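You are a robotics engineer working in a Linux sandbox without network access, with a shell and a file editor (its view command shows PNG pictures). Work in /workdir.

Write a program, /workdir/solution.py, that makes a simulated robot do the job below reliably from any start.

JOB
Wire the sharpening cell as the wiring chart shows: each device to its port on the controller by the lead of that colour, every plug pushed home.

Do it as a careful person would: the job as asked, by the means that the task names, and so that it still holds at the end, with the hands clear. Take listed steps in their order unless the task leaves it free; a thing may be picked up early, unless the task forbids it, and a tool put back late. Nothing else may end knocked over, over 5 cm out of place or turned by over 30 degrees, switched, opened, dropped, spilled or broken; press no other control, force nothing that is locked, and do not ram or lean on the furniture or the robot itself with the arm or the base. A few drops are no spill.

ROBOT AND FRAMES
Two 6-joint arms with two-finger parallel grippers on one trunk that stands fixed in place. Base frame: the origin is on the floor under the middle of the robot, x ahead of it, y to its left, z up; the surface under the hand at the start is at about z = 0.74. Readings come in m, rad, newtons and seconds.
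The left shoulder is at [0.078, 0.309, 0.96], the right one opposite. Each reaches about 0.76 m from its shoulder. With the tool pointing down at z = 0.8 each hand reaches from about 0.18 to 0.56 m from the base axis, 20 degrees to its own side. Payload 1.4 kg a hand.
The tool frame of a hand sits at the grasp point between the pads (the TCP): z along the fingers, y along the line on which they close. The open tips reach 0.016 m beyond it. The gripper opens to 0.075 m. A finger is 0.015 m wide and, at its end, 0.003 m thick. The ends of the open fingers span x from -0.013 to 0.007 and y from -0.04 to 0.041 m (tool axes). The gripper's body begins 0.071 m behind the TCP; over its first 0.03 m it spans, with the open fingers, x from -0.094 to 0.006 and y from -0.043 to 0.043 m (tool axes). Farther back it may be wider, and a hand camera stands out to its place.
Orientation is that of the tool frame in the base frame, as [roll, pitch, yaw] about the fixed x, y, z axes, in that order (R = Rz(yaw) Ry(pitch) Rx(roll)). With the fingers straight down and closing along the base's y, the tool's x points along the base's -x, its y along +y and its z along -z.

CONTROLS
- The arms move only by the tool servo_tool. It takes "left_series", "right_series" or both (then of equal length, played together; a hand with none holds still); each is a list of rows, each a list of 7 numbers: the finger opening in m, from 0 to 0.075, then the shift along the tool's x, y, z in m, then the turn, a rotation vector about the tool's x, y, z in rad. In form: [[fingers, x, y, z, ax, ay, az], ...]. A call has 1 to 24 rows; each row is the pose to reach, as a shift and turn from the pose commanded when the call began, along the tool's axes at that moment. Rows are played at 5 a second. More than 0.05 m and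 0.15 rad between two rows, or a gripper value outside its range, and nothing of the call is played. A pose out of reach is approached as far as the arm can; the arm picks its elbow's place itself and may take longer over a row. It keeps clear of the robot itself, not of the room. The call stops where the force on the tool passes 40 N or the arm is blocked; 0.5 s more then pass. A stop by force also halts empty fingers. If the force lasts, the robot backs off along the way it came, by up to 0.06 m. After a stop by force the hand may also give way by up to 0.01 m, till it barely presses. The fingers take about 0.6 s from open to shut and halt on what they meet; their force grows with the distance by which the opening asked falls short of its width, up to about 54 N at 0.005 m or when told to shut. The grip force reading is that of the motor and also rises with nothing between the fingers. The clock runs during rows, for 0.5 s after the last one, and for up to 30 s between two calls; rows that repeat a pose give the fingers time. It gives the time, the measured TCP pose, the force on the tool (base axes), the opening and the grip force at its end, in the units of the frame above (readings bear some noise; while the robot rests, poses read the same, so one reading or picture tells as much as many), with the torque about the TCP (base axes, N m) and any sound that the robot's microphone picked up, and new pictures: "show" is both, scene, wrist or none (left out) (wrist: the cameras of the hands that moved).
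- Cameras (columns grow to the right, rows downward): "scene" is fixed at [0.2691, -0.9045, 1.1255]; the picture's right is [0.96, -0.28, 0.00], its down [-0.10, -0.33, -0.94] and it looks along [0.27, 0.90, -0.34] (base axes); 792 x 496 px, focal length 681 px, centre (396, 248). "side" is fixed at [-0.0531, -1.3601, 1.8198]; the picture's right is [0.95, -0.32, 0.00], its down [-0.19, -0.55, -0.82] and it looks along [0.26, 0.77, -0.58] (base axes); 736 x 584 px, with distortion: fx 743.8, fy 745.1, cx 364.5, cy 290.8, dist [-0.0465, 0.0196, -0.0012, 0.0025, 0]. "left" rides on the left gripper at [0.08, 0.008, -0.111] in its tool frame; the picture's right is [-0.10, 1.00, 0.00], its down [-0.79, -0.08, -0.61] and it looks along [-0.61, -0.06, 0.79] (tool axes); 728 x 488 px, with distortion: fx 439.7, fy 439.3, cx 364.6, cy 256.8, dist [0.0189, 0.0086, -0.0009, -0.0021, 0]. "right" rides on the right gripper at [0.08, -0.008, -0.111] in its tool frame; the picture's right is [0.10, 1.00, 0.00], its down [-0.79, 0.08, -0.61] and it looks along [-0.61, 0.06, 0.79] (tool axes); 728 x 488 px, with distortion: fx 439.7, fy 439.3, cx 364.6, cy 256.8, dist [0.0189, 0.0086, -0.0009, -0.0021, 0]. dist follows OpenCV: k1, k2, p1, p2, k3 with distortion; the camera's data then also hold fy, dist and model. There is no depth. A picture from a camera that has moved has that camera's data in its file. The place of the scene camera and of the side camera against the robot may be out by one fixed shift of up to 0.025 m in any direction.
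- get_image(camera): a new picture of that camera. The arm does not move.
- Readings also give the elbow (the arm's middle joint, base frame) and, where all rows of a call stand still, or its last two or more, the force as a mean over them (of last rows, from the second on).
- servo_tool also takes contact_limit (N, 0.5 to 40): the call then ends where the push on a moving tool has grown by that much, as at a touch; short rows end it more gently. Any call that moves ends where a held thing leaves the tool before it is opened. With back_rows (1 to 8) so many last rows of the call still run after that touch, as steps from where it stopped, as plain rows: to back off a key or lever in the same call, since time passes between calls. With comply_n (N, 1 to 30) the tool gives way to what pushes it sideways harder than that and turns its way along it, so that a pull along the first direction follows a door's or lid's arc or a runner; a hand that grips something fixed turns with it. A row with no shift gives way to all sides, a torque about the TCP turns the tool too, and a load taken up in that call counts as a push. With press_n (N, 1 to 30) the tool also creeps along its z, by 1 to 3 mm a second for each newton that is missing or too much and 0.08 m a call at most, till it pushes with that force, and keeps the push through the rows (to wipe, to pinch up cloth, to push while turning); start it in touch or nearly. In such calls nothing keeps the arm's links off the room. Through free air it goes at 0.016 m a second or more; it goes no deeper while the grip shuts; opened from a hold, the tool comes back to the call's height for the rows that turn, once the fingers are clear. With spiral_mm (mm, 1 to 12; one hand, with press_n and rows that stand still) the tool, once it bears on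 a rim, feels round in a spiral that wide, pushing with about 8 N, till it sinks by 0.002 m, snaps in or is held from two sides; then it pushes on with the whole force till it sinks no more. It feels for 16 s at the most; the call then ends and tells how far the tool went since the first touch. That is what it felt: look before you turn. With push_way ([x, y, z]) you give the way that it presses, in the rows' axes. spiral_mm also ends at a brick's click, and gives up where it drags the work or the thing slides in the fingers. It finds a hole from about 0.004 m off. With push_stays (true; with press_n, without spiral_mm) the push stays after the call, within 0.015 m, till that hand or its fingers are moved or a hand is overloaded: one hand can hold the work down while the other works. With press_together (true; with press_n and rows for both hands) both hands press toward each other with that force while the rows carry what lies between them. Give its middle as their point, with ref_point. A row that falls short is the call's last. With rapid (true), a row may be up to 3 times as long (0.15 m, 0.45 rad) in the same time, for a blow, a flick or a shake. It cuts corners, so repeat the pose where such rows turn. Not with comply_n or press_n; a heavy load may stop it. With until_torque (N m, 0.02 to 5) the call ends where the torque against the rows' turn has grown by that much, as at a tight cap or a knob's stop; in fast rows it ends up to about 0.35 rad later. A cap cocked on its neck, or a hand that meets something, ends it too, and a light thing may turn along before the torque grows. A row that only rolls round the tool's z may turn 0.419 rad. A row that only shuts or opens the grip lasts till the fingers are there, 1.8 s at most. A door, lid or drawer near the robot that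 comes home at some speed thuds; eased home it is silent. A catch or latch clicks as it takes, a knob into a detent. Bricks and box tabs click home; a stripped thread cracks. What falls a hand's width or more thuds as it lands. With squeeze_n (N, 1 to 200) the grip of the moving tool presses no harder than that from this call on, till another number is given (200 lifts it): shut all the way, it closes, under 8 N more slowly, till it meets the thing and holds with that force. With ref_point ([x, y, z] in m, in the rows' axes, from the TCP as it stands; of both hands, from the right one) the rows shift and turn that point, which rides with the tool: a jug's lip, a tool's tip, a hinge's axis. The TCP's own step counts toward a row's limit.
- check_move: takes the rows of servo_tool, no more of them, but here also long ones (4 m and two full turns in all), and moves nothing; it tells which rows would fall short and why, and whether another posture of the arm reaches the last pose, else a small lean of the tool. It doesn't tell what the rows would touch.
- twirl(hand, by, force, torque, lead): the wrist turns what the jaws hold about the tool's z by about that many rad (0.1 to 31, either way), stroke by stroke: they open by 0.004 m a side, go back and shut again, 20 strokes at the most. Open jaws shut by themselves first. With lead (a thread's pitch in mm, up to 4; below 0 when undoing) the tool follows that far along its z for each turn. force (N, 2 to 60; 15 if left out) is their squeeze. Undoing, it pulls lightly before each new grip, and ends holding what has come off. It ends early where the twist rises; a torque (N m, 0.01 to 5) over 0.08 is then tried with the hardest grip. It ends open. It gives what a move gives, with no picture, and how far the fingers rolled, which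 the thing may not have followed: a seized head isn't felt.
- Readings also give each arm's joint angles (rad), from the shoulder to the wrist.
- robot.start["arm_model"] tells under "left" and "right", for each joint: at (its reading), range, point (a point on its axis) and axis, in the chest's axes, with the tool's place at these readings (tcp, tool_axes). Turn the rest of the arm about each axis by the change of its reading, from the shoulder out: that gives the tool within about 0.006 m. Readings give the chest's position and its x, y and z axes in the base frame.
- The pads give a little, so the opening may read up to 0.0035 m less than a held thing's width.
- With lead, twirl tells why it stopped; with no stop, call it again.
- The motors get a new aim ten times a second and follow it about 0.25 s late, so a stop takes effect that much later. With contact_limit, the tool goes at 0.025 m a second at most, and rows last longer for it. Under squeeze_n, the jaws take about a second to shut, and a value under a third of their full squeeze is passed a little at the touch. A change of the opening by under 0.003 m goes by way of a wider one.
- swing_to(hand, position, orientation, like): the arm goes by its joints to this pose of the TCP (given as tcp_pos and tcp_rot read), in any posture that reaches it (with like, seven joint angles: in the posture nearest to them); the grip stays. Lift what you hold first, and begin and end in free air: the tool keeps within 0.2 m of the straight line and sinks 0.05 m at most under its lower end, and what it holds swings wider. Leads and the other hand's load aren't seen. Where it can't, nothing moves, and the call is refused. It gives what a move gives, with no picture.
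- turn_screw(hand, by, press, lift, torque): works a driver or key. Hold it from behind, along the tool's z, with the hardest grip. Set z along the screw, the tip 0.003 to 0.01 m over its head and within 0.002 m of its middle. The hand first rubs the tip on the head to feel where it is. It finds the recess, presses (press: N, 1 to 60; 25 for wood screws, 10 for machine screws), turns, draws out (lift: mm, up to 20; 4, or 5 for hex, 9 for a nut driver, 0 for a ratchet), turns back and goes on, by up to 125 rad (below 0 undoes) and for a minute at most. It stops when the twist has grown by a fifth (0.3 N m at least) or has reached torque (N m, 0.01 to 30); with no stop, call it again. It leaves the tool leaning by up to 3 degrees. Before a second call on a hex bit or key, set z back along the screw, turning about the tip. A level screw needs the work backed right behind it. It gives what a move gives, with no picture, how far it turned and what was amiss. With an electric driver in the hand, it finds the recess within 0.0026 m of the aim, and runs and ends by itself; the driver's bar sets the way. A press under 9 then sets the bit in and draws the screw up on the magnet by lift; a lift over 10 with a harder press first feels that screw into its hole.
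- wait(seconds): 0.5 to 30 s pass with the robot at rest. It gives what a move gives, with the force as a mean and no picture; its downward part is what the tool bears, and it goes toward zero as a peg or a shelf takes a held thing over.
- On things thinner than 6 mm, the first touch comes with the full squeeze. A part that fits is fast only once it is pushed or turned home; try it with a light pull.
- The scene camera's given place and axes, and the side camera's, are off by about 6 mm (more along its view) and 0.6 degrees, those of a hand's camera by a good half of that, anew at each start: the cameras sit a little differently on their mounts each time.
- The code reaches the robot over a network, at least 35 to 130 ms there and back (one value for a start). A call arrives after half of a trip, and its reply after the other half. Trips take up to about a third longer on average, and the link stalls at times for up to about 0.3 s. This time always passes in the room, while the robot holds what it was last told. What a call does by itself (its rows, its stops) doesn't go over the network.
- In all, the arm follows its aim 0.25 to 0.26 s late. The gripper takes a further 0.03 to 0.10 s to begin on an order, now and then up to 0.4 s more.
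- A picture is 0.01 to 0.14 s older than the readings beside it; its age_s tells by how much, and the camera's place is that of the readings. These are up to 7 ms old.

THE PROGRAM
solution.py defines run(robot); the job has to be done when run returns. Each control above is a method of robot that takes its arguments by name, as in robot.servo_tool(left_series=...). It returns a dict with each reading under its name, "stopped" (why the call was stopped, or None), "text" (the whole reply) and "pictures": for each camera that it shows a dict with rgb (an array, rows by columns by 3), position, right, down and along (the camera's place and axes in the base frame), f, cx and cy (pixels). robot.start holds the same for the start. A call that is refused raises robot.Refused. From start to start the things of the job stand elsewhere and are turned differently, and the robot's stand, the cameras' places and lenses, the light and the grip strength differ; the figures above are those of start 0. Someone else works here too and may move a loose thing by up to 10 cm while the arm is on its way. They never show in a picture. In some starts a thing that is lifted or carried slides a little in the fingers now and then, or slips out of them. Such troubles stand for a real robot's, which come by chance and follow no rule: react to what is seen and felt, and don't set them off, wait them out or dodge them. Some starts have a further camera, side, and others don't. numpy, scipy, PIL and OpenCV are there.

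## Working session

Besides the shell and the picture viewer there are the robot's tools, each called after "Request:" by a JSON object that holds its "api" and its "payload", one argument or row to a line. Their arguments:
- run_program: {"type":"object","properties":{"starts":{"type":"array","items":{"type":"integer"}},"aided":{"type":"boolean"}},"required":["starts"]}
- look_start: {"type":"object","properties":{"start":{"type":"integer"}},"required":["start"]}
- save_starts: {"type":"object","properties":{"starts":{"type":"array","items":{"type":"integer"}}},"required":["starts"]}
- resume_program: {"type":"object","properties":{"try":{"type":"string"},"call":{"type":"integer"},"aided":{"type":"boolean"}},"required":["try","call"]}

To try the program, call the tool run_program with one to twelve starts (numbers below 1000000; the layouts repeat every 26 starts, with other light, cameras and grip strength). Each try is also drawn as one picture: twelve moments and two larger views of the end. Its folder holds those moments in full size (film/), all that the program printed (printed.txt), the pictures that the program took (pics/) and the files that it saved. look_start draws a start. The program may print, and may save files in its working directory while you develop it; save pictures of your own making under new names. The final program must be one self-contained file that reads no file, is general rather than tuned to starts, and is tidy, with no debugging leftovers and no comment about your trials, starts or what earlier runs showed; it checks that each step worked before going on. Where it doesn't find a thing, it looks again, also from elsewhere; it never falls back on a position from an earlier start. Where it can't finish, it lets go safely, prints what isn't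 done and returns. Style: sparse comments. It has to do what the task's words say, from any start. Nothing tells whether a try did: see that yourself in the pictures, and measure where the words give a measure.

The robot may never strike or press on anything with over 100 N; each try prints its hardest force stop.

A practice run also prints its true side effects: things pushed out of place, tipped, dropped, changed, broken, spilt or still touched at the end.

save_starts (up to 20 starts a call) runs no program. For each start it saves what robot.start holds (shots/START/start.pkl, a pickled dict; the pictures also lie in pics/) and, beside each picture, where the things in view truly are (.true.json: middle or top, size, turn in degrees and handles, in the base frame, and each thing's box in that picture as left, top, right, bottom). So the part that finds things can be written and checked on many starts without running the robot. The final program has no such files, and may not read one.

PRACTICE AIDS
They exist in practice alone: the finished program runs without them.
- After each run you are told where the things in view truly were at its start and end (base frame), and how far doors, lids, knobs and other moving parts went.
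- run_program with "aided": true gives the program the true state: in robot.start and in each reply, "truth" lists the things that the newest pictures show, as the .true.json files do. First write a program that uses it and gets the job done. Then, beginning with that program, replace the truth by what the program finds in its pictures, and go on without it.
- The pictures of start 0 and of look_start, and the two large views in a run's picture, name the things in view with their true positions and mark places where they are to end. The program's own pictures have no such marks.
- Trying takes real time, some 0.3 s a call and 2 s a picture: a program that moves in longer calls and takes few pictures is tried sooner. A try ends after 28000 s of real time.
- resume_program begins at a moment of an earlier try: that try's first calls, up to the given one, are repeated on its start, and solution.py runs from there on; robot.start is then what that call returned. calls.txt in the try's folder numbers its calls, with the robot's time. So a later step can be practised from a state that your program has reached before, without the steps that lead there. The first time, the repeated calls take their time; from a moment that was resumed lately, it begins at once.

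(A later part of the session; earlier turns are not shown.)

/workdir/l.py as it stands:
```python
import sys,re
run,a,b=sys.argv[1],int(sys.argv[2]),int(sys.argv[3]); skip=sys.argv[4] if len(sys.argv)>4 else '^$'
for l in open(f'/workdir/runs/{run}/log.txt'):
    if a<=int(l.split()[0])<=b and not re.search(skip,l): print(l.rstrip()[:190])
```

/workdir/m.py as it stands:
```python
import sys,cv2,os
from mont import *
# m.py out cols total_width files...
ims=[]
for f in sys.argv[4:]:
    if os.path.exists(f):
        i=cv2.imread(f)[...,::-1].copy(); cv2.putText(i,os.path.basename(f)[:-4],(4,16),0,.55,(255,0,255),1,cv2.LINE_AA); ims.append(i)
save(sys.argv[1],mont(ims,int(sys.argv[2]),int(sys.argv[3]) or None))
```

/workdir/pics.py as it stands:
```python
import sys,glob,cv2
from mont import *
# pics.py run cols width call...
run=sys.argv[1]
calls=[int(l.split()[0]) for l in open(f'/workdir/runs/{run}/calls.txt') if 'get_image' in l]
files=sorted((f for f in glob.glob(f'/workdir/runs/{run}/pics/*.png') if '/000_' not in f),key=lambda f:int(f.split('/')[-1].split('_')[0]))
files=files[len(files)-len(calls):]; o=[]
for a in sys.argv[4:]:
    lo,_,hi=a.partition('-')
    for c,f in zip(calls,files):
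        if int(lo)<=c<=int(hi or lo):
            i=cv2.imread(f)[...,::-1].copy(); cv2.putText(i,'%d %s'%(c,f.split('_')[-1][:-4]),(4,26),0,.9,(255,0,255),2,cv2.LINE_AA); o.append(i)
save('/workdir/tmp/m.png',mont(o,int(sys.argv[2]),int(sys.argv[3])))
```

```bash
cd /workdir && cat runs/040_start52/log.txt | cut -c1-200; python3 m.py tmp/m.png 3 1500 runs/040_start52/d*survey.jpg; cat src/c_calib.py
```

```text
  12 ATTEMPT failed the right arm cannot reach a pose 
  12    ! REFUSED servo_tool 0.08220000000000001 is not a number from 0 to 0.075
  14    ! REFUSED servo_tool 0.08220000000000001 is not a number from 0 to 0.075
  16    ! REFUSED servo_tool 0.08220000000000001 is not a number from 0 to 0.075
  18 ATTEMPT failed the right arm was stopped on its way 
  21 END {'servo_tool': 11.1, 'cpu': 3, 'sim': 26.4, 'wall': 30, 'get_image': 7.9, 'swing_to': 3.9}
# The row of boxes, in its own frame: the origin lies amid the controller's ports, y runs along the sockets.
SOCKETS = {'camera': 0.32, 'sensor': 0.2, 'CAM': 0.105, '1': 0.063, '2': 0.021, '3': -0.021, '4': -0.063,
           'MOTOR': -0.105, 'lamp': -0.2, 'relay': -0.32}
SOCKET_SIZE = {name: (0.0125, 0.005) if name in ('camera', 'CAM') else (0.0052, 0.0052) if name in ('MOTOR', 'relay')
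               else (0.0035, 0.0035) for name in SOCKETS}
MARKS = np.array([[0, y, TOP] for y in SOCKETS.values()] + [[0.031, 0.008 * k - 0.06, TOP] for k in range(16)])
MARK_SIZE = np.array(list(SOCKET_SIZE.values()) + [(0.02, 0.0025)] * 16)


def mark_kinds(marks):
    """For each mark of the model, which of the seen marks have its shape."""
    length, width, full = marks[:, 4], marks[:, 5], marks[:, 6]
    L, W = MARK_SIZE[:, :1], MARK_SIZE[:, 1:]
    return ((length > 0.75 * L) & (length < 1.15 * L + 0.0022) & (width > 0.55 * W) & (width < 1.15 * W + 0.0016)
            & (full > 0.8))


def match_marks(marks, places, gate):
    if not len(marks):
        return np.zeros((0, 2), int)
    d = np.linalg.norm(places[:, None, :2] - marks[None, :, 2:4], axis=2) + ~mark_kinds(marks)
    nearest = d.argmin(1)
    pairs = [(i, j) for i, j in enumerate(nearest) if d[i, j] < gate and d[:, j].argmin() == i]
    return np.array(pairs, int).reshape(-1, 2)


def search_marks(marks, places=None, spread=None):
    """Matches the seen marks to the model by trying pairs of sockets, near the expected places if there are any."""
    best, best_score = np.zeros((0, 2), int), 0.0
    if len(marks) < 2:
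        return best
    model, seen = MARKS[:, 0] + 1j * MARKS[:, 1], marks[:, 2] + 1j * marks[:, 3]
    fits = mark_kinds(marks)
    options = np.argwhere(fits[:len(SOCKETS)])
    if places is not None:
        options = [(i, j) for i, j in options if norm(places[i, :2] - marks[j, 2:4]) < spread]
    for i, j in options:
        for k, m in options:
            if not i < k <= i + 4 or j == m:
                continue
            factor = (seen[m] - seen[j]) / (model[k] - model[i])
            if abs(abs(factor) - 1) > 0.12 or abs(np.angle(factor)) > 0.7:
                continue
            guess = seen[j] + factor * (model - model[i])
            pairs = match_marks(marks, np.c_[guess.real, guess.imag], 0.003)
            score = np.sum(np.where(pairs[:, 0] < len(SOCKETS), 1.0, 0.3)
                           * (1 - np.abs(guess[pairs[:, 0]] - seen[pairs[:, 1]]) / 0.006))
            if score > best_score:
                best, best_score = pairs, score
    return best


class Calibration:
    """Finds the row's place and each arm's errors from the sockets and vents that the hand cameras see.

    Per arm: five terms for each joint (offset, give under weight, play by motion, play by weight, scale),
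    then the turn and shift of the camera's mount, and the shift and tilt of the arm's foot.
    """
    MEAN = np.r_[np.zeros(6), 0, 0.001, 0.002, 0.005, 0.002, 0, 0, -0.001, -0.001, -0.001, -0.001, -0.001,
                 0, 0, 0, 0.002, 0.003, 0, np.zeros(17)]
    SPREAD = np.r_[0.015, 0.02, 0.02, 0.035, 0.03, 0.035, 1e-5, 0.001, 0.002, 0.006, 0.006, 1e-5, [0.0006] * 6,
                   1e-5, 1e-5, 1e-5, 0.002, 0.002, 1e-5, [0.005] * 6, [0.006] * 3, [0.003] * 3,
                   0.008, 0.004, 0.003, 0.003, 0.002]

    def __init__(self, chains, mounts):
        self.chains, self.mounts = chains, mounts
        self.x = {hand: self.MEAN.copy() for hand in chains}
        self.place = None
        self.sights, self.tips, self.brightest = [], {}, {}

    @property
    def row(self):
        return frame(np.eye(3), [*self.place, 0])

    def socket(self, name):
        return apply(self.row, [0, SOCKETS[name], TOP])

    def terms(self, hand, q, way=0.0):
        chain = self.chains[hand]
        tau = chain.weight_torque(q)
        return np.array([np.ones(6), tau, way * np.ones(6), np.tanh(tau / 0.05), q - chain.square])

    def error(self, hand, terms):
        return (self.x[hand][:30].reshape(5, 6) * terms).sum(0)

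    def foot(self, hand):
        x, p = self.x[hand], self.chains[hand].point[0]
        R = rot([x[39], x[40], 0])
        return frame(R, p - R @ p + x[36:39])

    def tool(self, hand, q, way=0.0):
        return self.foot(hand) @ self.chains[hand].fk(q + self.error(hand, self.terms(hand, q, way)))

    def mount(self, hand):
        return self.mounts[hand] @ frame(rot(self.x[hand][30:33]), self.x[hand][33:36])

    def joints(self, hand, T):
        """Motor angles that truly put the tool at T."""
        true = self.chains[hand].ik(inv(self.foot(hand)) @ T)
        if np.isnan(true).any():
            return true
        q = true - self.x[hand][:6]
        return true - self.error(hand, self.terms(hand, q))

    def locate(self, view):
        view.mount = self.mount(view.hand)
        view.tool = self.tool(view.hand, view.q, view.way)
        view.T = view.tool @ view.mount

    def learn(self, view):
        """Uses the marks in a picture; returns how many were recognised."""
        marks = view.marks()
        known = sum(s[0] == view.hand for s in self.sights)
        if self.place is None:
            pairs = search_marks(marks)
            if np.sum(pairs[:, 0] < len(SOCKETS)) < 4 or len(pairs) < 9:
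                return 0
            self.place = np.mean(marks[pairs[:, 1], 2:4] - MARKS[pairs[:, 0], :2], axis=0)
        else:
            places = apply(self.row, MARKS)
            pairs = search_marks(marks, places, 0.06 if known < 1 else 0.018 if known < 3 else 0.01)
            if len(pairs) < (7 if known < 1 else 2):
                pairs = match_marks(marks, places, 0.005 if known >= 3 else 0.0)
                pairs = pairs[pairs[:, 0] < len(SOCKETS)]
        if not len(pairs):
            return 0
        self.sights.append((view.hand, view.q, self.terms(view.hand, view.q, view.way), MARKS[pairs[:, 0]],
                            (marks[pairs[:, 1], :2] - view.c) / view.f))
        self.solve(6 if known < 3 else 2)
        self.locate(view)
        return len(pairs)

    def learn_tips(self, hand, view):
        """Places the camera on the hand by the open fingers' tips, which stay dark while the ground changes."""
        mount = self.mounts[hand]
        self.brightest[hand] = np.maximum(self.brightest.get(hand, 0), np.minimum(view.grey, 0.9))
        tips = fingertips(self.brightest[hand], view.pixels(apply(inv(mount), FINGERTIPS)))
        if tips is None:
            return
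        tips = (tips - view.c) / view.f
        rays = np.c_[tips, np.ones(2)] @ mount[:3, :3].T
        depths = np.linalg.lstsq(np.c_[-rays[0], rays[1]], FINGERTIPS[1] - FINGERTIPS[0], rcond=None)[0]
        off = mount[:3, 3] + rays * depths[:, None] - FINGERTIPS
        self.off = off  #D
        if norm(off[1] - off[0]) < 0.001 and norm(off[0]) < 0.013:
            self.tips[hand] = tips

    @staticmethod
    def residual(P, seen):
        """Image residual of points in the camera frame, with its slopes by the points and by the mount."""
        slope = np.zeros((len(P), 2, 3))
        slope[:, 0, 0] = slope[:, 1, 1] = 1 / P[:, 2]
        slope[:, :, 2] = -P[:, :2] / P[:, 2:] ** 2
        by_mount = np.concatenate([np.cross(slope, P[:, None]), -slope], 2)
        return (P[:, :2] / P[:, 2:] - seen).ravel(), slope, by_mount.reshape(-1, 6)

    def solve(self, rounds):
        hands, n = list(self.chains), len(self.MEAN)
        spread = np.r_[self.SPREAD, self.SPREAD, 1.0, 1.0]
        for _ in range(rounds):
            H = np.diag(spread ** -2.0)
            g = np.r_[self.x[hands[0]] - self.MEAN, self.x[hands[1]] - self.MEAN, 0, 0] / spread ** 2
            self.misfit = []
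            poses = {hand: (self.foot(hand), self.mount(hand)) for hand in hands}
            for hand, q, terms, model, seen in self.sights:
                foot, mount = poses[hand]
                T, points, axes = self.chains[hand].links(q + self.error(hand, terms))
                points, axes = apply(foot, points[[0, 1, 2, 3, 4, 5, 0, 0]]), np.r_[axes @ foot[:3, :3].T, [EX, EY]]
                cam, P = foot @ T @ mount, apply(self.row, model)
                r, slope, by_mount = self.residual(apply(inv(cam), P), seen)
                slope = slope @ cam[:3, :3].T
                by_axis = -np.einsum('nak,njk->naj', slope, np.cross(axes, P[:, None] - points)).reshape(-1, 8)
                slope = slope.reshape(-1, 3)
                J = np.c_[np.tile(by_axis[:, :6], 5) * terms.ravel(), by_mount, -slope, by_axis[:, 6:], slope[:, :2]]
                # The marks of one picture share that posture's own small joint errors.
                shared = by_axis[:, :6] * 0.0012
                noise = np.full(len(r), 0.001 ** 2)
                for _ in range(2):
                    W = np.linalg.inv(np.diag(noise) + shared @ shared.T)
                    noise = 0.001 ** 2 * (1 + np.abs(noise * (W @ r)) / 0.002)
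                W /= 1 + np.sqrt(r @ W @ r / len(r)) / 4
                at = np.r_[np.arange(n) + n * hands.index(hand), 2 * n, 2 * n + 1]
                H[np.ix_(at, at)] += J.T @ W @ J
                g[at] += J.T @ W @ r
                self.misfit.append(r)
            for k, hand in enumerate(hands):
                if hand in self.tips:
                    r, _, J = self.residual(apply(inv(poses[hand][1]), FINGERTIPS), self.tips[hand])
                    at = n * k + np.arange(30, 36)
                    H[np.ix_(at, at)] += J.T @ J / 0.0012 ** 2
                    g[at] += J.T @ r / 0.0012 ** 2
            step = np.linalg.solve(H, -g)
            for k, hand in enumerate(hands):
                self.x[hand] = self.x[hand] + step[n * k:n * k + n]
            self.place = self.place + step[-2:]
```

View /workdir/tmp/m.png

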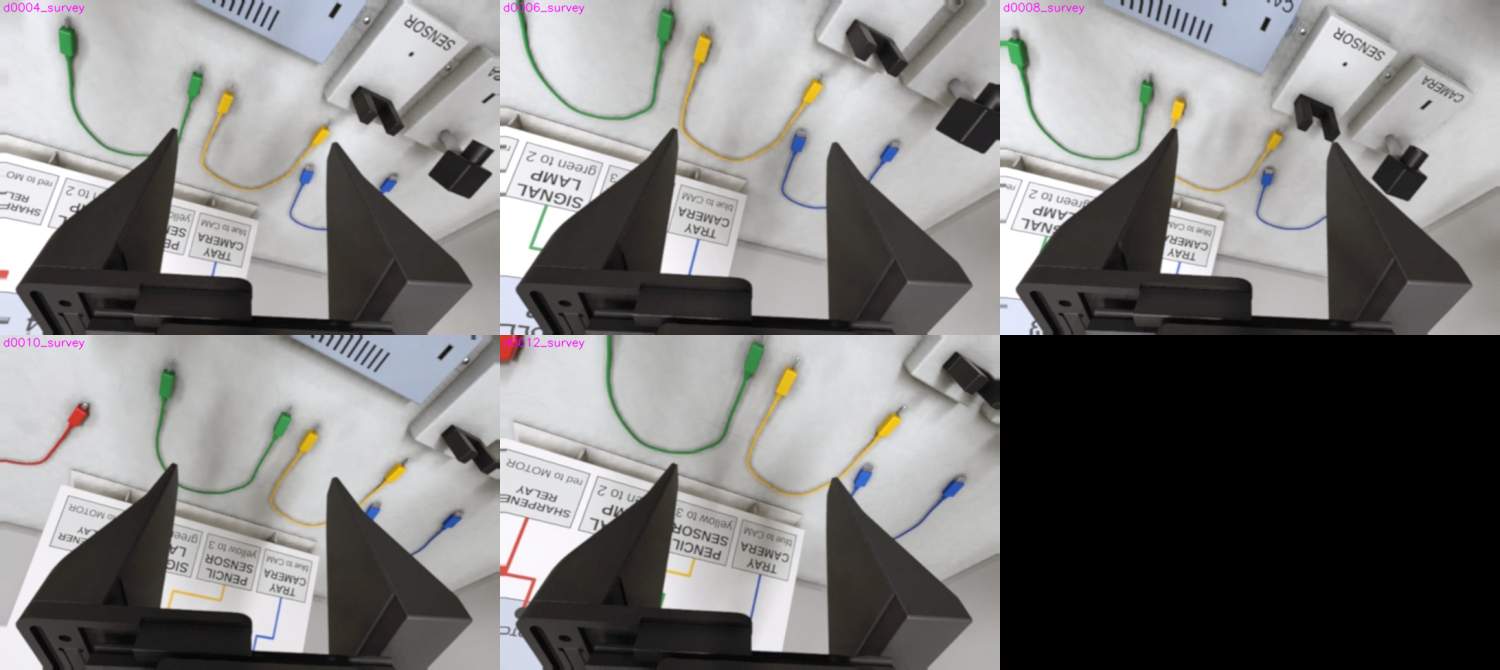

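```bash
cd /workdir && grep -h " tow " runs/040_start*/log.txt | grep gap | awk '{print $NF}' | tr '\n' ' '; echo; for r in 039 040; do echo $r; grep -h "stands camera" runs/${r}_start*/log.txt | awk '{printf "%s/%d/%.2f/%.2f  ", $5,$9,$12,$13}' | fold -w 220; echo; done; grep -h -B3 -A1 "did not meet" runs/040_start*/log.txt | grep -E " at |meet" | cut -c1-170
```

```text
0.0023 0.0021 0.0002 0.0119 0 0 0.0018 0.0023 0.0053 0.0022 0.0025 0.002 0.0021 0.0025 0.0087 0 0 0 0.0019 0.0022 0.0022 0 0 0.0002 0 0.0026 0.0028 
039
0.98/49/0.87/0.00  1.63/49/0.88/0.03  1.21/54/0.94/0.00  -0.22/49/0.91/0.00  1.83/49/0.87/0.00  1.14/54/0.94/0.00  0.02221/49/0.89/0.00  1.32/49/1.00/0.00  0.94/53/0.93/0.00  2.06/49/0.90/0.00  0.92/53/0.93/0.00  0.05267
/49/0.91/0.00  1.45/49/0.80/0.07  0.09312/53/0.86/0.08  0.22/59/0.76/0.01  0.71/59/0.75/0.00  1.27/49/0.87/0.00  0.86/54/0.80/0.00  1.00/53/0.91/0.00  1.38/49/0.90/0.02  1.11/54/0.86/0.00  1.82/49/0.80/0.05  1.57/54/0.90
/0.04  0.50/48/0.69/0.16  0.40/49/0.85/0.05  0.86/49/0.87/0.00  1.69/49/0.89/0.00  0.77/54/0.94/0.00  1.74/49/0.89/0.00  0.56/54/0.94/0.00  1.47/49/0.87/0.07  0.67/53/0.94/0.00  1.71/50/0.87/0.00  0.65/54/0.94/0.00  -0.4
7/48/0.85/0.00  1.01/49/0.83/0.00  
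040
1.74/68/0.97/0.01  1.91/70/0.65/0.00  7.61/68/0.95/0.05  1.65/68/0.91/0.01  3.58/70/0.75/0.01  1.64/67/0.83/0.01  1.32/68/0.89/0.01  2.60/70/0.69/0.04  1.72/67/0.77/0.00  4.16/64/1.00/0.00  3.91/70/0.58/0.22  1.18/68/0.7
9/0.11  3.65/64/0.92/0.00  4.14/70/0.58/0.22  1.24/68/0.81/0.00  3.86/64/0.93/0.00  4.72/70/0.58/0.22  1.49/67/0.76/0.00  3.86/64/0.95/0.00  2.37/70/0.62/0.07  1.74/67/0.89/0.09  4.40/70/0.68/0.01  1.55/68/0.89/0.00  1.9
3/68/0.77/0.00  1.21/68/0.92/0.00  1.15/68/0.82/0.06  1.17/68/0.93/0.00  1.72/66/0.90/0.01  0.96/65/0.87/0.00  1.62/68/0.92/0.00  2.01/70/0.85/0.00  1.69/67/0.84/0.00  2.07/66/0.91/0.01  1.02/65/0.87/0.01  1.60/67/0.82/0
.00  1.71/66/0.90/0.01  1.42/65/0.87/0.01  1.45/67/0.80/0.00  1.30/68/0.93/0.00  4.14/70/0.80/0.01  7.25/68/0.95/0.05  1.38/68/0.93/0.00  4.84/70/0.79/0.03  7.69/70/0.95/0.05  1.25/68/0.89/0.00  4.84/70/0.83/0.01  7.61/7
0/0.96/0.04  1.34/68/0.92/0.00  5.00/70/0.82/0.03  7.65/70/0.96/0.04  1.63/70/0.62/0.00  1.29/68/0.89/0.00  1.46/67/0.86/0.00  1.65/70/0.61/0.00  1.21/68/0.87/0.00  1.48/67/0.82/0.00  2.18/70/0.59/0.00  2.92/67/0.35/0.03
  7.95/68/0.95/0.05  1.57/70/0.49/0.06  2.67/67/0.40/0.02  6.98/68/0.96/0.04  1.72/70/0.48/0.20  2.09/67/0.39/0.03  1.26/67/0.77/0.05  2.05/70/0.49/0.18  0.85/67/0.81/0.04  1.92/70/0.56/0.16  0.86/67/0.75/0.13  1.89/70/0
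.45/0.20  0.99/67/0.74/0.07  1.40/68/0.89/0.00  1.65/70/0.62/0.00  5.76/69/1.00/0.00  1.17/68/0.90/0.00  0.68/65/0.88/0.00  5.73/68/0.99/0.01  1.42/70/0.52/0.00  12.81/68/0.88/0.12  1.33/68/0.93/0.00  0.58/67/0.44/0.19  
9.92/68/0.93/0.07  1.70/68/0.59/0.27  -0.02083/70/0.55/0.12  7.81/67/0.71/0.29  1.58/68/0.82/0.10  0.06038/69/0.38/0.18  2.99/67/0.79/0.21  
 788 at (-1.8 -1.4 -10.5) giver moved 11.36 load (0.000 0.000 0.000 0.000 0.000 0.000)
 788 RETAKE the hands did not meet to pass the red plug
1067 at (1.1 0.6 8.1) giver moved 8.11 load (9.8 0.0 0.0 8.6 0.0 -1.7)
1067 RETAKE the hands did not meet to pass the blue plug
1422 at (0.3 -2.4 3.9) giver moved 3.83 load (2.1 0.0 0.0 0.0 0.0 0.0)
1422 RETAKE the hands did not meet to pass the green plug
1148 at (-1.4 0.5 3.6) giver moved 3.39 load (0.000 0.000 0.000 0.000 0.000 0.000)
1148 RETAKE the hands did not meet to pass the red plug
1621 at (0.2 -4.4 5.8) giver moved 7.10 load (6.9 0.0 0.0 9.9 0.0 0.0)
1621 RETAKE the hands did not meet to pass the blue plug
 736 at (0.1 -0.9 -4.3) giver moved 4.56 load (0.000 0.000 0.000 0.000 0.000 0.000)
 736 RETAKE the hands did not meet to pass the red plug
1190 at (-0.6 0.9 4.5) giver moved 4.66 load (0.5 0.0 -3.0 1.8 0.0 -1.3)
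1190 RETAKE the hands did not meet to pass the blue plug
```

```bash
cd /workdir && python3 l.py 040_start53 245 272 'label|option|overlain|fit|hole' | cut -c1-230; echo; python3 l.py 040_start67 495 540 'label|option|overlain|fit|hole|in hand' | cut -c1-230; echo;  python3 l.py 040_start72 305 380 'label|option|overlain|fit|hole|in hand|take' | cut -c1-200
```

```text
 250 lower 2.0,-1.5,2.5 1.6,-1.5,2.2 0.0,0.1,-0.2 0.3,-0.2,-0.6 0.1,-0.2,-0.7 0.2,-0.2,-1.2 0.2,-0.2,-1.2 0.1,-0.1,-1.3 0.3,-0.3,-1.3 load (0.0 0.0 0.0 60.0 -5.6 -1.6) TRUE (-0.5 1.6 1.5) ti
 250 landed (0.276 -0.337 0.000) away (0.826 -0.564 -0.000)
 252   UP r -0.14 4 tilt 2
 253   UP r -0.14 0 tilt 1
 253    ! servo_tool stopped in row 3 (left hand): the arm was blocked; the commanded pose is now the measured one {'heard': 'snap'}
 258 push 4:-3.3 8:-6.5 relaxed -9.01 True TRUE (0.7 0.6 1.9) tilt 1 yaw -29.0
 258 DONE red MOTOR (0.865 -0.503 -0.002)
 262   UP g -0.01 1 tilt 9
 263   UP g -0.23 2 tilt 8
 263    ! servo_tool stopped in row 9 (left hand): the force on the tool passed its limit at 40 N (the readings are from after the stop); the commanded pose is now the measured one {}
 265 ATTEMPT failed the left arm was stopped on its way
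 268 find red 0 right [] 1 TRUE [0.405, -0.135, 0.784] t1 y-29.0 z[0.76, 0.807] [0.573, -0.267, 0.748] t90 y6.0 z[0.74, 0.755]
 269   UP g -0.23 3 tilt 9
 269   UP g -0.01 2 tilt 2
 269    ! servo_tool stopped in row 8 (left hand): the force on the tool passed its limit at 41 N (the readings are from after the stop); the commanded pose is now the measured one {}
 271   UP g -0.23 4 tilt 8
 271 ATTEMPT failed the left arm was stopped on its way

 507 lower 0.1,0.3,2.0 0.8,0.5,0.8 -0.0,0.2,0.5 0.4,-0.4,0.6 0.3,-0.3,-0.6 0.3,-0.4,-0.6 0.3,-0.4,-0.9 0.3,-0.4,-1.0 load (0.000 0.000 0.000 0.000 0.000 0.000) TRUE (-7.4 0.6 1.4) tilt 7 yaw
 507 landed (0.254 -0.414 0.000) away (0.727 -0.686 -0.000)
 509   UP g -0.23 6 tilt 7
 510   UP g -0.23 5 tilt 6
 511   UP g -0.23 4 tilt 6
 511    ! servo_tool stopped in row 3 (left hand): the arm was blocked; the commanded pose is now the measured one {}
 515 push 4:-4.1 8:-9.1 11:-11.9 relaxed -7.64 False TRUE (-7.0 -0.1 2.7) tilt 6 yaw -38.0
 532 lower 0.4,-1.2,7.7 0.3,5.5,3.6 -1.0,3.1,0.8 0.2,-0.2,0.4 0.0,-0.4,-1.2 -0.1,-0.5,-1.3 -0.0,-0.5,-1.5 0.1,-0.5,-2.0 -0.0,-0.7,-1.9 0.1,-0.6,-2.0 0.1,-0.5,-2.1 load (0.0 0.0 0.0 3.1 0.0 0
 532 landed (-1.1 0.7 0.0) away (0.727 -0.686 -0.000)
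 533   UP g -0.23 6 tilt 4
 534   UP g -0.23 5 tilt 4
 535   UP g -0.23 4 tilt 4
 536   UP g -0.23 0 tilt 4
 536    ! servo_tool stopped in row 3 (left hand): the arm was blocked; the commanded pose is now the measured one {'heard': 'snap'}

 316    ! servo_tool stopped in row 2 (left hand): the arm was blocked; the commanded pose is now the measured one {}
 318 RETAKE the left arm was stopped on its way
 323 meet right 5.06 (0.414 -0.073 0.943) (0.745 -0.652 -0.139) [phi 40.0 psi 0 s -5.5 off -0.0 y 0.0] q2 1.18 2.36
 335 at (-0.847 0.461 0.052) giver moved 0.20 load (0.000 0.000 0.000 0.000 0.000 0.000)
 336 squeeze 10 1.735e-15
 337 squeeze 200 -0.70
 342 insert green lamp left 2.07 q2 1.22
 343   UP g 0.041 1 tilt 3
 343    ! servo_tool stopped in row 16 (left hand): the arm was blocked; the commanded pose is now the measured one {}
 345 ATTEMPT failed the left arm was stopped on its way
 347 insert green lamp left 3.48 q2 1.32
 359 lower -1.6,4.5,3.1 -0.4,1.6,2.8 0.4,-0.0,2.8 0.5,-0.4,2.8 load (10.9 0.0 0.0 -43.2 -40.4 7.1) TRUE (-11.5 -2.4 3.3) tilt 2 yaw 121.0
 372 lower -0.0,0.4,3.1 -0.1,-0.6,2.7 -0.4,-0.5,2.2 0.2,0.0,2.3 0.1,-0.5,0.7 -0.2,-0.3,0.0 -0.3,-0.3,-0.1 -0.2,-0.3,-0.1 -0.2,-0.4,-0.2 load (1.2 0.0 0.0 -4.7 -4.4 0.8) TRUE (-10.2 -0.2 2.2)
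 372 landed (-0.165 -0.420 0.000) away (0.388 -0.922 -0.000)
 377    ! servo_tool stopped in row 3 (left hand): the arm was blocked; the commanded pose is now the measured one {}
```

```bash
cd /workdir && for r in 037 039 040; do echo $r $(grep -h " insert " runs/${r}_start*/log.txt | awk '{print $4"/"$5}' | sort | uniq -c | awk '{printf "%s:%s ",$2,$1}'); done; cat > tmp/r8.py <<'E'
import glob,re,collections
for r in ('037','039','040'):
  C=collections.defaultdict(lambda:[0,0]); 
  for f in sorted(glob.glob('runs/%s_start*/log.txt'%r)):
    H=G=None
    for l in open(f):
        w=l.split()
        if len(w)>3 and w[1:3]==['in','hand'] and '->' in w and G is None: i=w.index('->'); H=(float(w[i+2]),float(w[i+4]),float(w[i+6]))
        if len(w)>3 and w[1]=='meet': m=re.search(r'phi (\S+) psi (\S+) s (\S+).* q2 (\S+) (\S+)',l); G=tuple(map(float,m.groups())); meet=l
        if G and len(w)>3 and w[1]=='at':
            mv=float(w[w.index('moved')+1])
            if mv>2: print(r,f.split('/')[1][-2:],w[0],meet.split()[2:4],'H',H,'G',G,'moved',mv, re.findall(r'\(.*?\)',meet))
            key=(round(H[0]/15)*15,round(G[0]/15)*15,round(abs((H[1]-G[1]+180)%360-180)/45)*45); C[key][mv>2]+=1
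        if len(w)>1 and w[1] in('squeeze','RETAKE','SETBACK'): G=None
  print(r,' '.join('%s:%s'%(k,v) for k,v in sorted(C.items(),key=lambda kv:-sum(kv[1]))[:12]).replace(', ',','))
E
python3 tmp/r8.py; for s in 53 67 72; do grep -E " plan (red|green)| option" runs/040_start$s/log.txt | sed 's/np.float64//g' | grep -B8 -m3 -E "plan (red MOTOR|green lamp)" | grep -B4 -E "plan (red MOTOR|green lamp)" | cut -c1-110 | head -10; done
```

```text
037 2/left:10 2/right:3 3/left:5 3/right:7 CAM/left:2 CAM/right:12 MOTOR/left:12 MOTOR/right:1 camera/left:14 camera/right:1 lamp/left:2 lamp/right:11 relay/right:12 sensor/left:9 sensor/right:3
039 2/left:8 2/right:4 3/left:6 3/right:6 CAM/left:2 CAM/right:12 MOTOR/left:14 MOTOR/right:2 camera/left:15 camera/right:2 lamp/left:1 lamp/right:14 relay/right:12 sensor/left:8 sensor/right:4
040 2/left:10 2/right:9 3/left:6 3/right:5 CAM/left:4 CAM/right:10 MOTOR/left:11 MOTOR/right:2 camera/left:28 camera/right:1 lamp/left:3 lamp/right:12 relay/right:16 sensor/left:10 sensor/right:2
037 27 176 ['left', '2.61'] H (124.5, 180.0, 12.9) G (30.0, -90.0, -5.5, 1.66, 1.88) moved 6.32 ['(0.424 -0.099 0.962)', '(-0.283 0.797 -0.533)']
037 28 609 ['right', '5.69'] H (111.0, 180.0, 12.3) G (30.0, 90.0, -7.5, 1.53, 1.19) moved 2.09 ['(0.526 -0.204 0.926)', '(-0.174 -0.959 -0.225)']
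037 29 147 ['right', '2.23'] H (116.5, -180.0, 11.7) G (20.0, 90.0, -5.5, 1.3, 1.51) moved 2.24 ['(0.390 0.113 0.936)', '(-0.463 -0.849 -0.255)']
037 29 510 ['right', '7.91'] H (-90.1, 91.0, 14.6) G (35.0, 90.0, -5.0, 1.06, 2.59) moved 6.24 ['(0.460 0.224 0.951)', '(0.803 -0.339 -0.491)']
037 30 579 ['left', '2.88'] H (115.1, -90.0, 10.2) G (15.0, 0.0, -5.5, 1.51, 2.62) moved 7.07 ['(0.339 0.050 0.920)', '(0.366 0.891 -0.269)']
037 30 992 ['left', '4.67'] H (117.9, 180.0, 11.5) G (40.0, -90.0, -5.5, 1.89, 2.75) moved 3.03 ['(0.274 -0.174 0.923)', '(-0.176 0.846 -0.503)']
037 31 239 ['left', '6.37'] H (112.4, 180.0, 10.5) G (30.0, -90.0, -7.0, 2.21, 1.3) moved 2.23 ['(0.415 0.270 0.920)', '(-0.328 0.928 -0.175)']
037 32 1034 ['left', '5.74'] H (100.8, -0.0, 9.3) G (30.0, 90.0, -7.0, 1.85, 1.22) moved 2.59 ['(0.375 0.148 0.931)', '(-0.713 0.674 -0.195)']
037 (120,30,90):[27,1] (120,15,90):[13,2] (105,30,90):[6,3] (-75,30,90):[6,0] (-90,15,90):[5,0] (90,-120,90):[4,0] (90,-135,90):[4,0] (-75,-120,90):[4,0] (-120,15,90):[4,0] (105,15,90):[3,0] (75,-90,90):[3,0] (-120,30,90):[3,0]
039 43 274 ['right', '8.92'] H (117.2, 180.0, 12.6) G (40.0, 90.0, -5.5, 1.94, 1.28) moved 2.13 ['(0.482 -0.237 0.928)', '(-0.319 -0.860 -0.397)']
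039 56 727 ['right', '4.93'] H (-79.8, -0.0, -7.4) G (-135.0, 90.0, 11.5, 2.7, 1.25) moved 2.44 ['(0.338 -0.218 0.931)', '(0.569 0.343 0.748)']
039 (120,30,90):[24,0] (120,15,90):[9,0] (-75,30,90):[8,0] (-90,30,90):[7,0] (120,45,90):[5,1] (-150,30,90):[5,0] (-120,30,90):[4,0] (105,30,90):[4,0] (-135,45,90):[3,0] (-75,15,90):[3,0] (-75,-120,90):[3,0] (75,-120,90):[3,0]
040 48 788 ['left', '3.92'] H (-105.0, -180.0, 11.1) G (20.0, 90.0, -5.5, 1.35, 2.8) moved 11.36 ['(0.378 -0.060 0.921)', '(0.493 0.791 -0.362)']
040 48 1067 ['right', '3.73'] H (125.0, -180.0, 11.4) G (35.0, 90.0, -5.0, 1.42, 1.7) moved 8.11 ['(0.403 0.106 0.939)', '(-0.552 -0.826 -0.115)']
040 53 1422 ['left', '1.28'] H (115.1, -180.0, 11.7) G (25.0, -90.0, -5.5, 1.86, 1.23) moved 3.83 ['(0.404 -0.023 0.905)', '(-0.687 0.646 -0.333)']
040 53 1439 ['left', '4.50'] H (115.0, -180.0, 11.7) G (20.0, -90.0, -5.5, 2.05, 2.29) moved 3.28 ['(0.401 0.010 0.894)', '(-0.087 0.913 -0.400)']
040 54 1148 ['right', '5.67'] H (111.3, -180.0, 11.4) G (30.0, 90.0, -5.5, 1.32, 1.18) moved 3.39 ['(0.540 -0.190 0.926)', '(-0.144 -0.972 -0.186)']
040 54 1621 ['right', '6.59'] H (-105.0, 0.0, 12.8) G (40.0, -90.0, -5.0, 1.76, 1.93) moved 7.1 ['(0.385 0.248 0.942)', '(0.127 -0.979 0.157)']
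040 67 736 ['left', '5.26'] H (-105.1, -180.0, 12.2) G (20.0, 90.0, -5.5, 1.29, 2.8) moved 4.56 ['(0.387 -0.058 0.923)', '(0.598 0.731 -0.329)']
040 70 854 ['left', '4.15'] H (-135.8, -90.0, 11.3) G (15.0, 180.0, -5.5, 1.21, 2.77) moved 3.17 ['(0.392 -0.128 0.937)', '(0.456 0.867 -0.202)']
040 72 1190 ['left', '6.02'] H (24.5, -90.0, -8.7) G (-105.0, 180.0, 11.0, 2.8, 1.26) moved 4.66 ['(0.383 0.146 0.932)', '(0.667 -0.361 -0.651)']
040 72 1210 ['left', '6.58'] H (24.5, -90.0, -8.9) G (120.0, 0.0, 11.0, 2.71, 1.28) moved 2.29 ['(0.473 0.223 0.956)', '(0.744 -0.428 -0.514)']
040 (120,30,90):[27,2] (120,15,90):[11,1] (-105,30,90):[9,0] (-90,30,90):[9,0] (30,-105,90):[6,1] (105,30,90):[5,1] (-120,15,90):[5,0] (-120,30,90):[5,0] (90,-90,90):[4,0] (90,-120,90):[4,0] (-135,30,90):[4,0] (-105,15,90):[1,2]
 118   option (0.540 -0.051 0.750) left True 4.50 [(0.4)]
 118   option (0.540 -0.051 0.750) left False 7.01 [15]
 118   option (0.540 -0.051 0.750) right True 4.75 [15]
 118   option (0.540 -0.051 0.750) right False 5.50 [(0.4)]
 118 plan green lamp 14.17 (0.540 -0.051 0.750) (0.495 0.857 -0.147) left front
--
 192   option (0.558 -0.275 0.747) left True inf [(0.0), (0.0)]
 192   option (0.558 -0.275 0.747) left False inf [(0.7), 15]
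 192   option (0.558 -0.275 0.747) right True 1.17 [(0.7), 15]
 192   option (0.558 -0.275 0.747) right False 3.79 [(0.0), (0.0)]
 461   option (0.418 -0.053 0.752) left True inf [(1.4)]
 461   option (0.418 -0.053 0.752) left False 2.32 [(2.8)]
 461   option (0.418 -0.053 0.752) right True 7.58 [(2.8)]
 461   option (0.418 -0.053 0.752) right False 5.33 [(1.4)]
 461 plan green lamp 14.41 (0.418 -0.053 0.752) (-0.207 -0.899 -0.387) left rear
--
 551   option (0.595 -0.384 0.747) left True inf [(0.0), (0.0)]
 551   option (0.595 -0.384 0.747) left False inf [(0.2), 15]
 551   option (0.595 -0.384 0.747) right True 0.80 [(0.2), 15]
 551   option (0.595 -0.384 0.747) right False 4.93 [(0.0), (0.0)]
 282   option (0.540 -0.064 0.747) left True 8.68 [(0.4)]
 282   option (0.540 -0.064 0.747) left False 5.33 [(2.1)]
 282   option (0.540 -0.064 0.747) right True 2.92 [(2.1)]
 282   option (0.540 -0.064 0.747) right False 5.61 [(0.4)]
 282 plan green lamp 13.16 (0.540 -0.064 0.747) (0.296 -0.955 0.000) right front
--
 624   option (0.532 -0.387 0.747) left True inf [(0.0), (0.0)]
 624   option (0.532 -0.387 0.747) left False inf [(0.1), 15]
 624   option (0.532 -0.387 0.747) right True 0.80 [(0.1), 15]
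 624   option (0.532 -0.387 0.747) right False 3.78 [(0.0), (0.0)]
```

```bash
cd /workdir && python3 l.py 040_start67 600 672 'label|option|overlain|fit|hole|in hand|lower|take' | cut -c1-200 | tail -22; ls runs/040_start67 | grep -E "d06[4-7]"| tr '\n' ' '; ls runs/040_start53 | grep -E "d02[3-7]" | tr '\n' ' '; python3 pics.py 040_start53 3 1500 225-275; cp tmp/m.png tmp/m1.png; python3 pics.py 040_start67 3 1500 615-672; python3 -c "
import cv2,numpy as np
a,b=cv2.imread('tmp/m1.png'),cv2.imread('tmp/m.png'); print(a.shape,b.shape); cv2.imwrite('tmp/m.png',np.vstack([a,b]))"
```

```text
 620 landed (1.3 -0.7 0.0) away (0.913 -0.409 -0.000)
 626 push 4:-1.2 8:-2.6 11:-3.8 14:-4.6 relaxed -0.43 False TRUE (-7.4 -1.0 3.2) tilt 1 yaw -20.0
 649 landed (-1.4 -0.0 0.0) away (0.913 -0.409 -0.000)
 651   UP r -0.14 4 tilt 1
 652   UP r -0.14 0 tilt 1
 652    ! servo_tool None {'heard': 'snap'}
 655 push 4:-3.8 8:-6.5 11:-12.0 relaxed -8.62 True TRUE (-8.1 -0.8 3.0) tilt 1 yaw -20.0
 655 DONE red MOTOR (0.944 -0.330 -0.019)
 659   UP g -0.009 1 tilt 9
 660   UP g -0.23 2 tilt 7
 660    ! servo_tool stopped in row 10 (left hand): the arm was blocked; the commanded pose is now the measured one {}
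 662 ATTEMPT failed the left arm was stopped on its way
 663    ! servo_tool None {'right hand out of reac': 'row 11 (row 11: the arm would meet the other arm; short by 0.005 m and 0.017 rad)'}
 663    ! REFUSED swing_to it found no way there; nothing moved
 664 ATTEMPT failed the right arm was stopped on its way
 665    ! servo_tool None {'heard': 'pop, thud'}
 669 find red 0 right [] 1 TRUE [0.355, -0.135, 0.784] t0 y-20.0 z[0.76, 0.807] [0.593, -0.293, 0.746] t90 y23.0 z[0.74, 0.753]
 672 find red 1 right ['(0.584 -0.297 0.747)'] 0 TRUE [0.355, -0.135, 0.784] t0 y-20.0 z[0.76, 0.807] [0.593, -0.293, 0.746] t90 y23.0 z[0.74, 0.753]
 672 plan red relay 11.30 (0.584 -0.297 0.747) (0.397 -0.918 0.000) right rear
 672 aim 4.26 [phi 70.0 psi -90 s -7.5 off 0.3 y 0.0] skew 8.82e-17 tilt 0 q2 1.06
d0669_find.jpg d0672_find.jpg d0676_hover.jpg d0235_hand.jpg d0235_socket.jpg d0268_find.jpg d0274_find.jpg d0278_hover.jpg (670, 1500, 3) (335, 1500, 3)
```

View /workdir/tmp/m.png

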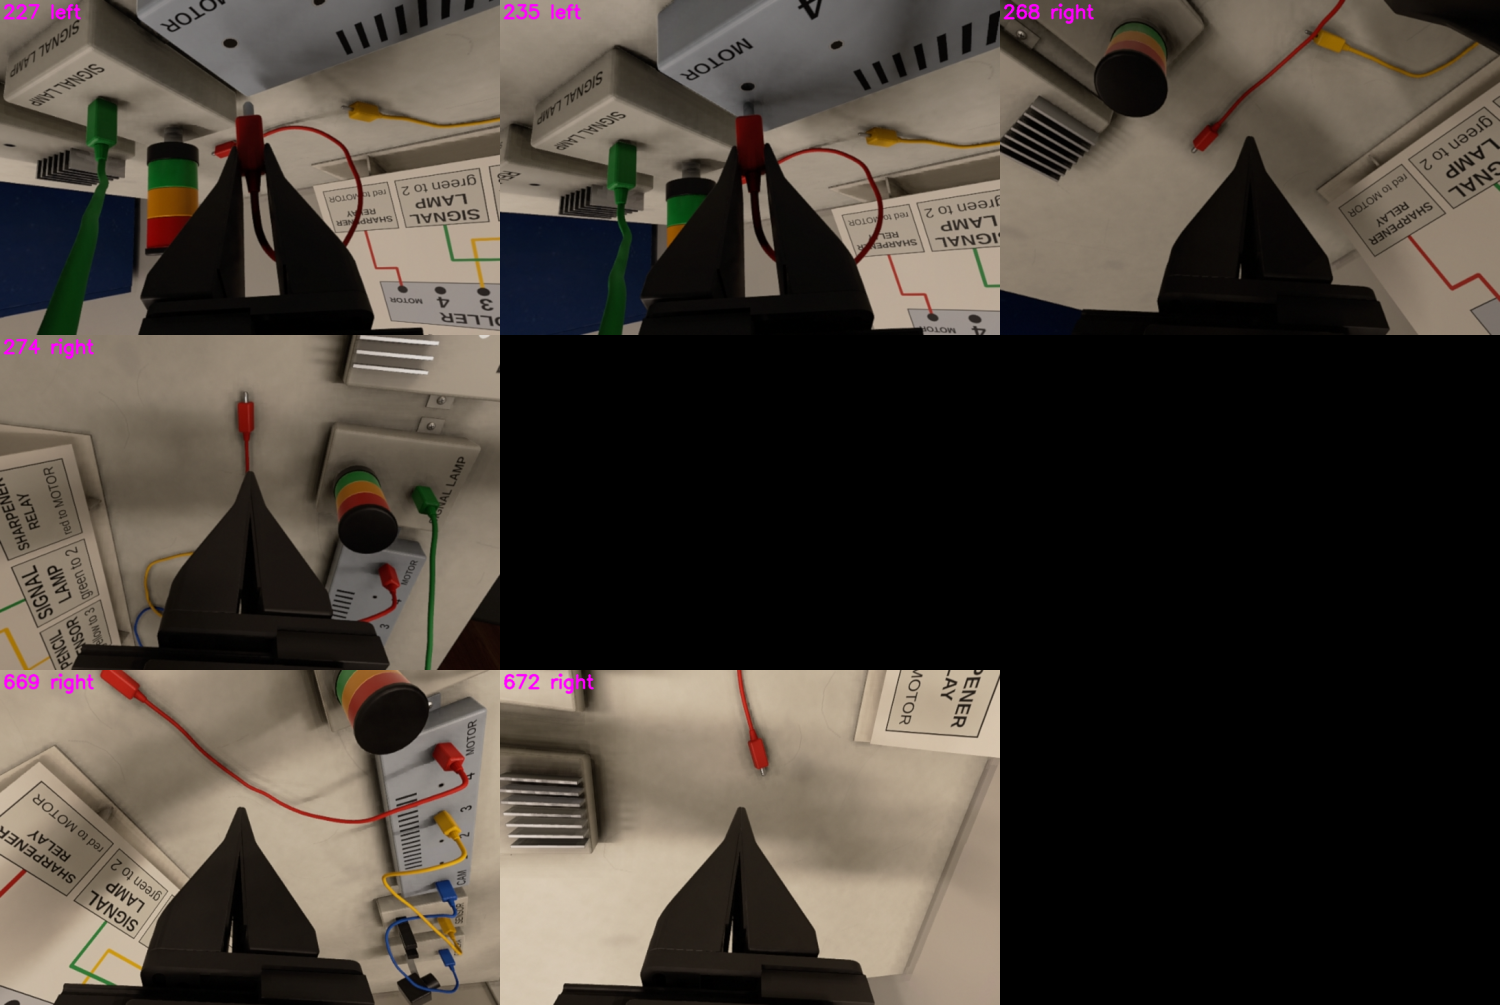

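```bash
cd /workdir && cat > tmp/r9.py <<'E'
import glob,re,collections
for f in sorted(glob.glob('runs/039_start*/log.txt')+glob.glob('runs/040_start*/log.txt')):
    done={}; ctx=''; ins=''; phi=''; away=''; last=-99
    for l in open(f):
        w=l.split(); c=int(w[0])
        if w[1:3]==['in','hand'] and '->' in w: phi=w[w.index('->')+2]
        if w[1]=='insert': ins=w[2:5]
        if w[1]=='landed': away=re.search(r'away \((\S+) (\S+)',l).groups()
        if w[1]=='UP':
            k=(w[2],round(float(w[3]),2)); h=int(w[4])
            if h<=0 and ctx[0] in('landed','lower','insert','push') and ins[0][0]==w[2]: done[k]=c
            elif k in done and h>=2 and c-done[k]>3:
                print(f.split('/')[1][1:],c,k,h,'after',ctx,ins,'phi',phi,'away',away); del done[k]
        if w[1] in('DONE','insert','landed','plan','shut','meet','find','stands','lay','shift','SETBACK','tow'): ctx=(w[1],c)
E
python3 tmp/r9.py | sed "s/'//g"
```

```text
39_start39 603 (b, 0.12) 2 after (meet, 586) [blue, CAM, right] phi 25.5 away (0.995, 0.097)
39_start39 893 (r, -0.09) 3 after (tow, 888) [red, MOTOR, left] phi 30.1 away (-0.213, -0.977)
39_start41 911 (r, -0.14) 4 after (landed, 909) [red, MOTOR, left] phi 29.9 away (0.855, -0.519)
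39_start43 116 (b, 0.03) 2 after (DONE, 113) [blue, CAM, right] phi 14.7 away (0.998, 0.070)
39_start45 652 (r, -0.14) 2 after (DONE, 651) [red, MOTOR, left] phi 35.2 away (-0.235, -0.972)
40_start49 869 (r, -0.4) 4 after (landed, 867) [red, relay, right] phi 17.3 away (0.427, 0.904)
40_start49 951 (r, -0.4) 4 after (landed, 949) [red, relay, right] phi 20.5 away (0.997, 0.081)
40_start49 1081 (b, 0.24) 4 after (landed, 1079) [blue, camera, left] phi 14.9 away (-0.050, -0.999)
40_start49 1162 (r, -0.4) 2 after (landed, 1160) [red, relay, right] phi 18.8 away (0.446, 0.895)
40_start53 263 (g, -0.23) 2 after (DONE, 258) [red, MOTOR, left] phi 35.1 away (0.826, -0.564)
40_start53 269 (g, -0.01) 2 after (find, 268) [red, MOTOR, left] phi 35.1 away (0.826, -0.564)
40_start53 1297 (g, -0.01) 2 after (tow, 1295) [green, 2, right] phi 21.4 away (0.976, 0.218)
40_start53 1817 (b, 0.29) 4 after (landed, 1815) [blue, camera, left] phi 34.8 away (0.999, -0.050)
40_start54 1541 (y, 0.22) 5 after (landed, 1539) [yellow, sensor, left] phi 14.7 away (0.302, -0.953)
40_start54 1723 (b, 0.34) 4 after (landed, 1721) [blue, camera, left] phi 35.0 away (1.000, -0.026)
40_start54 1843 (b, 0.34) 4 after (landed, 1841) [blue, camera, left] phi 34.5 away (1.000, -0.027)
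40_start65 905 (r, -0.09) 3 after (tow, 901) [red, MOTOR, left] phi 30.2 away (-0.248, -0.969)
40_start67 660 (g, -0.23) 2 after (DONE, 655) [red, MOTOR, left] phi 30.0 away (0.913, -0.409)
40_start67 1140 (g, -0.01) 5 after (landed, 1138) [green, 2, right] phi 27.0 away (0.924, 0.382)
40_start67 1565 (g, -0.01) 2 after (tow, 1564) [blue, camera, left] phi 24.7 away (-0.050, -0.999)
40_start68 872 (b, 0.34) 3 after (landed, 870) [blue, camera, left] phi 25.0 away (0.999, -0.046)
40_start72 1053 (g, 0.04) 6 after (landed, 1051) [green, 2, left] phi 18.7 away (0.994, 0.105)
40_start72 1132 (g, -0.18) 6 after (insert, 1103) [green, lamp, right] phi 32.9 away (0.994, 0.105)
40_start72 1458 (r, -0.09) 4 after (landed, 1456) [red, MOTOR, right] phi 25.6 away (0.905, 0.425)
40_start72 1551 (r, -0.3) 4 after (landed, 1549) [red, relay, right] phi 20.3 away (0.997, 0.071)
40_start72 1687 (b, 0.34) 4 after (landed, 1685) [blue, camera, left] phi 15.0 away (-0.034, -0.999)
40_start72 2009 (b, 0.34) 4 after (landed, 2006) [blue, camera, left] phi 36.4 away (0.056, 0.998)
```

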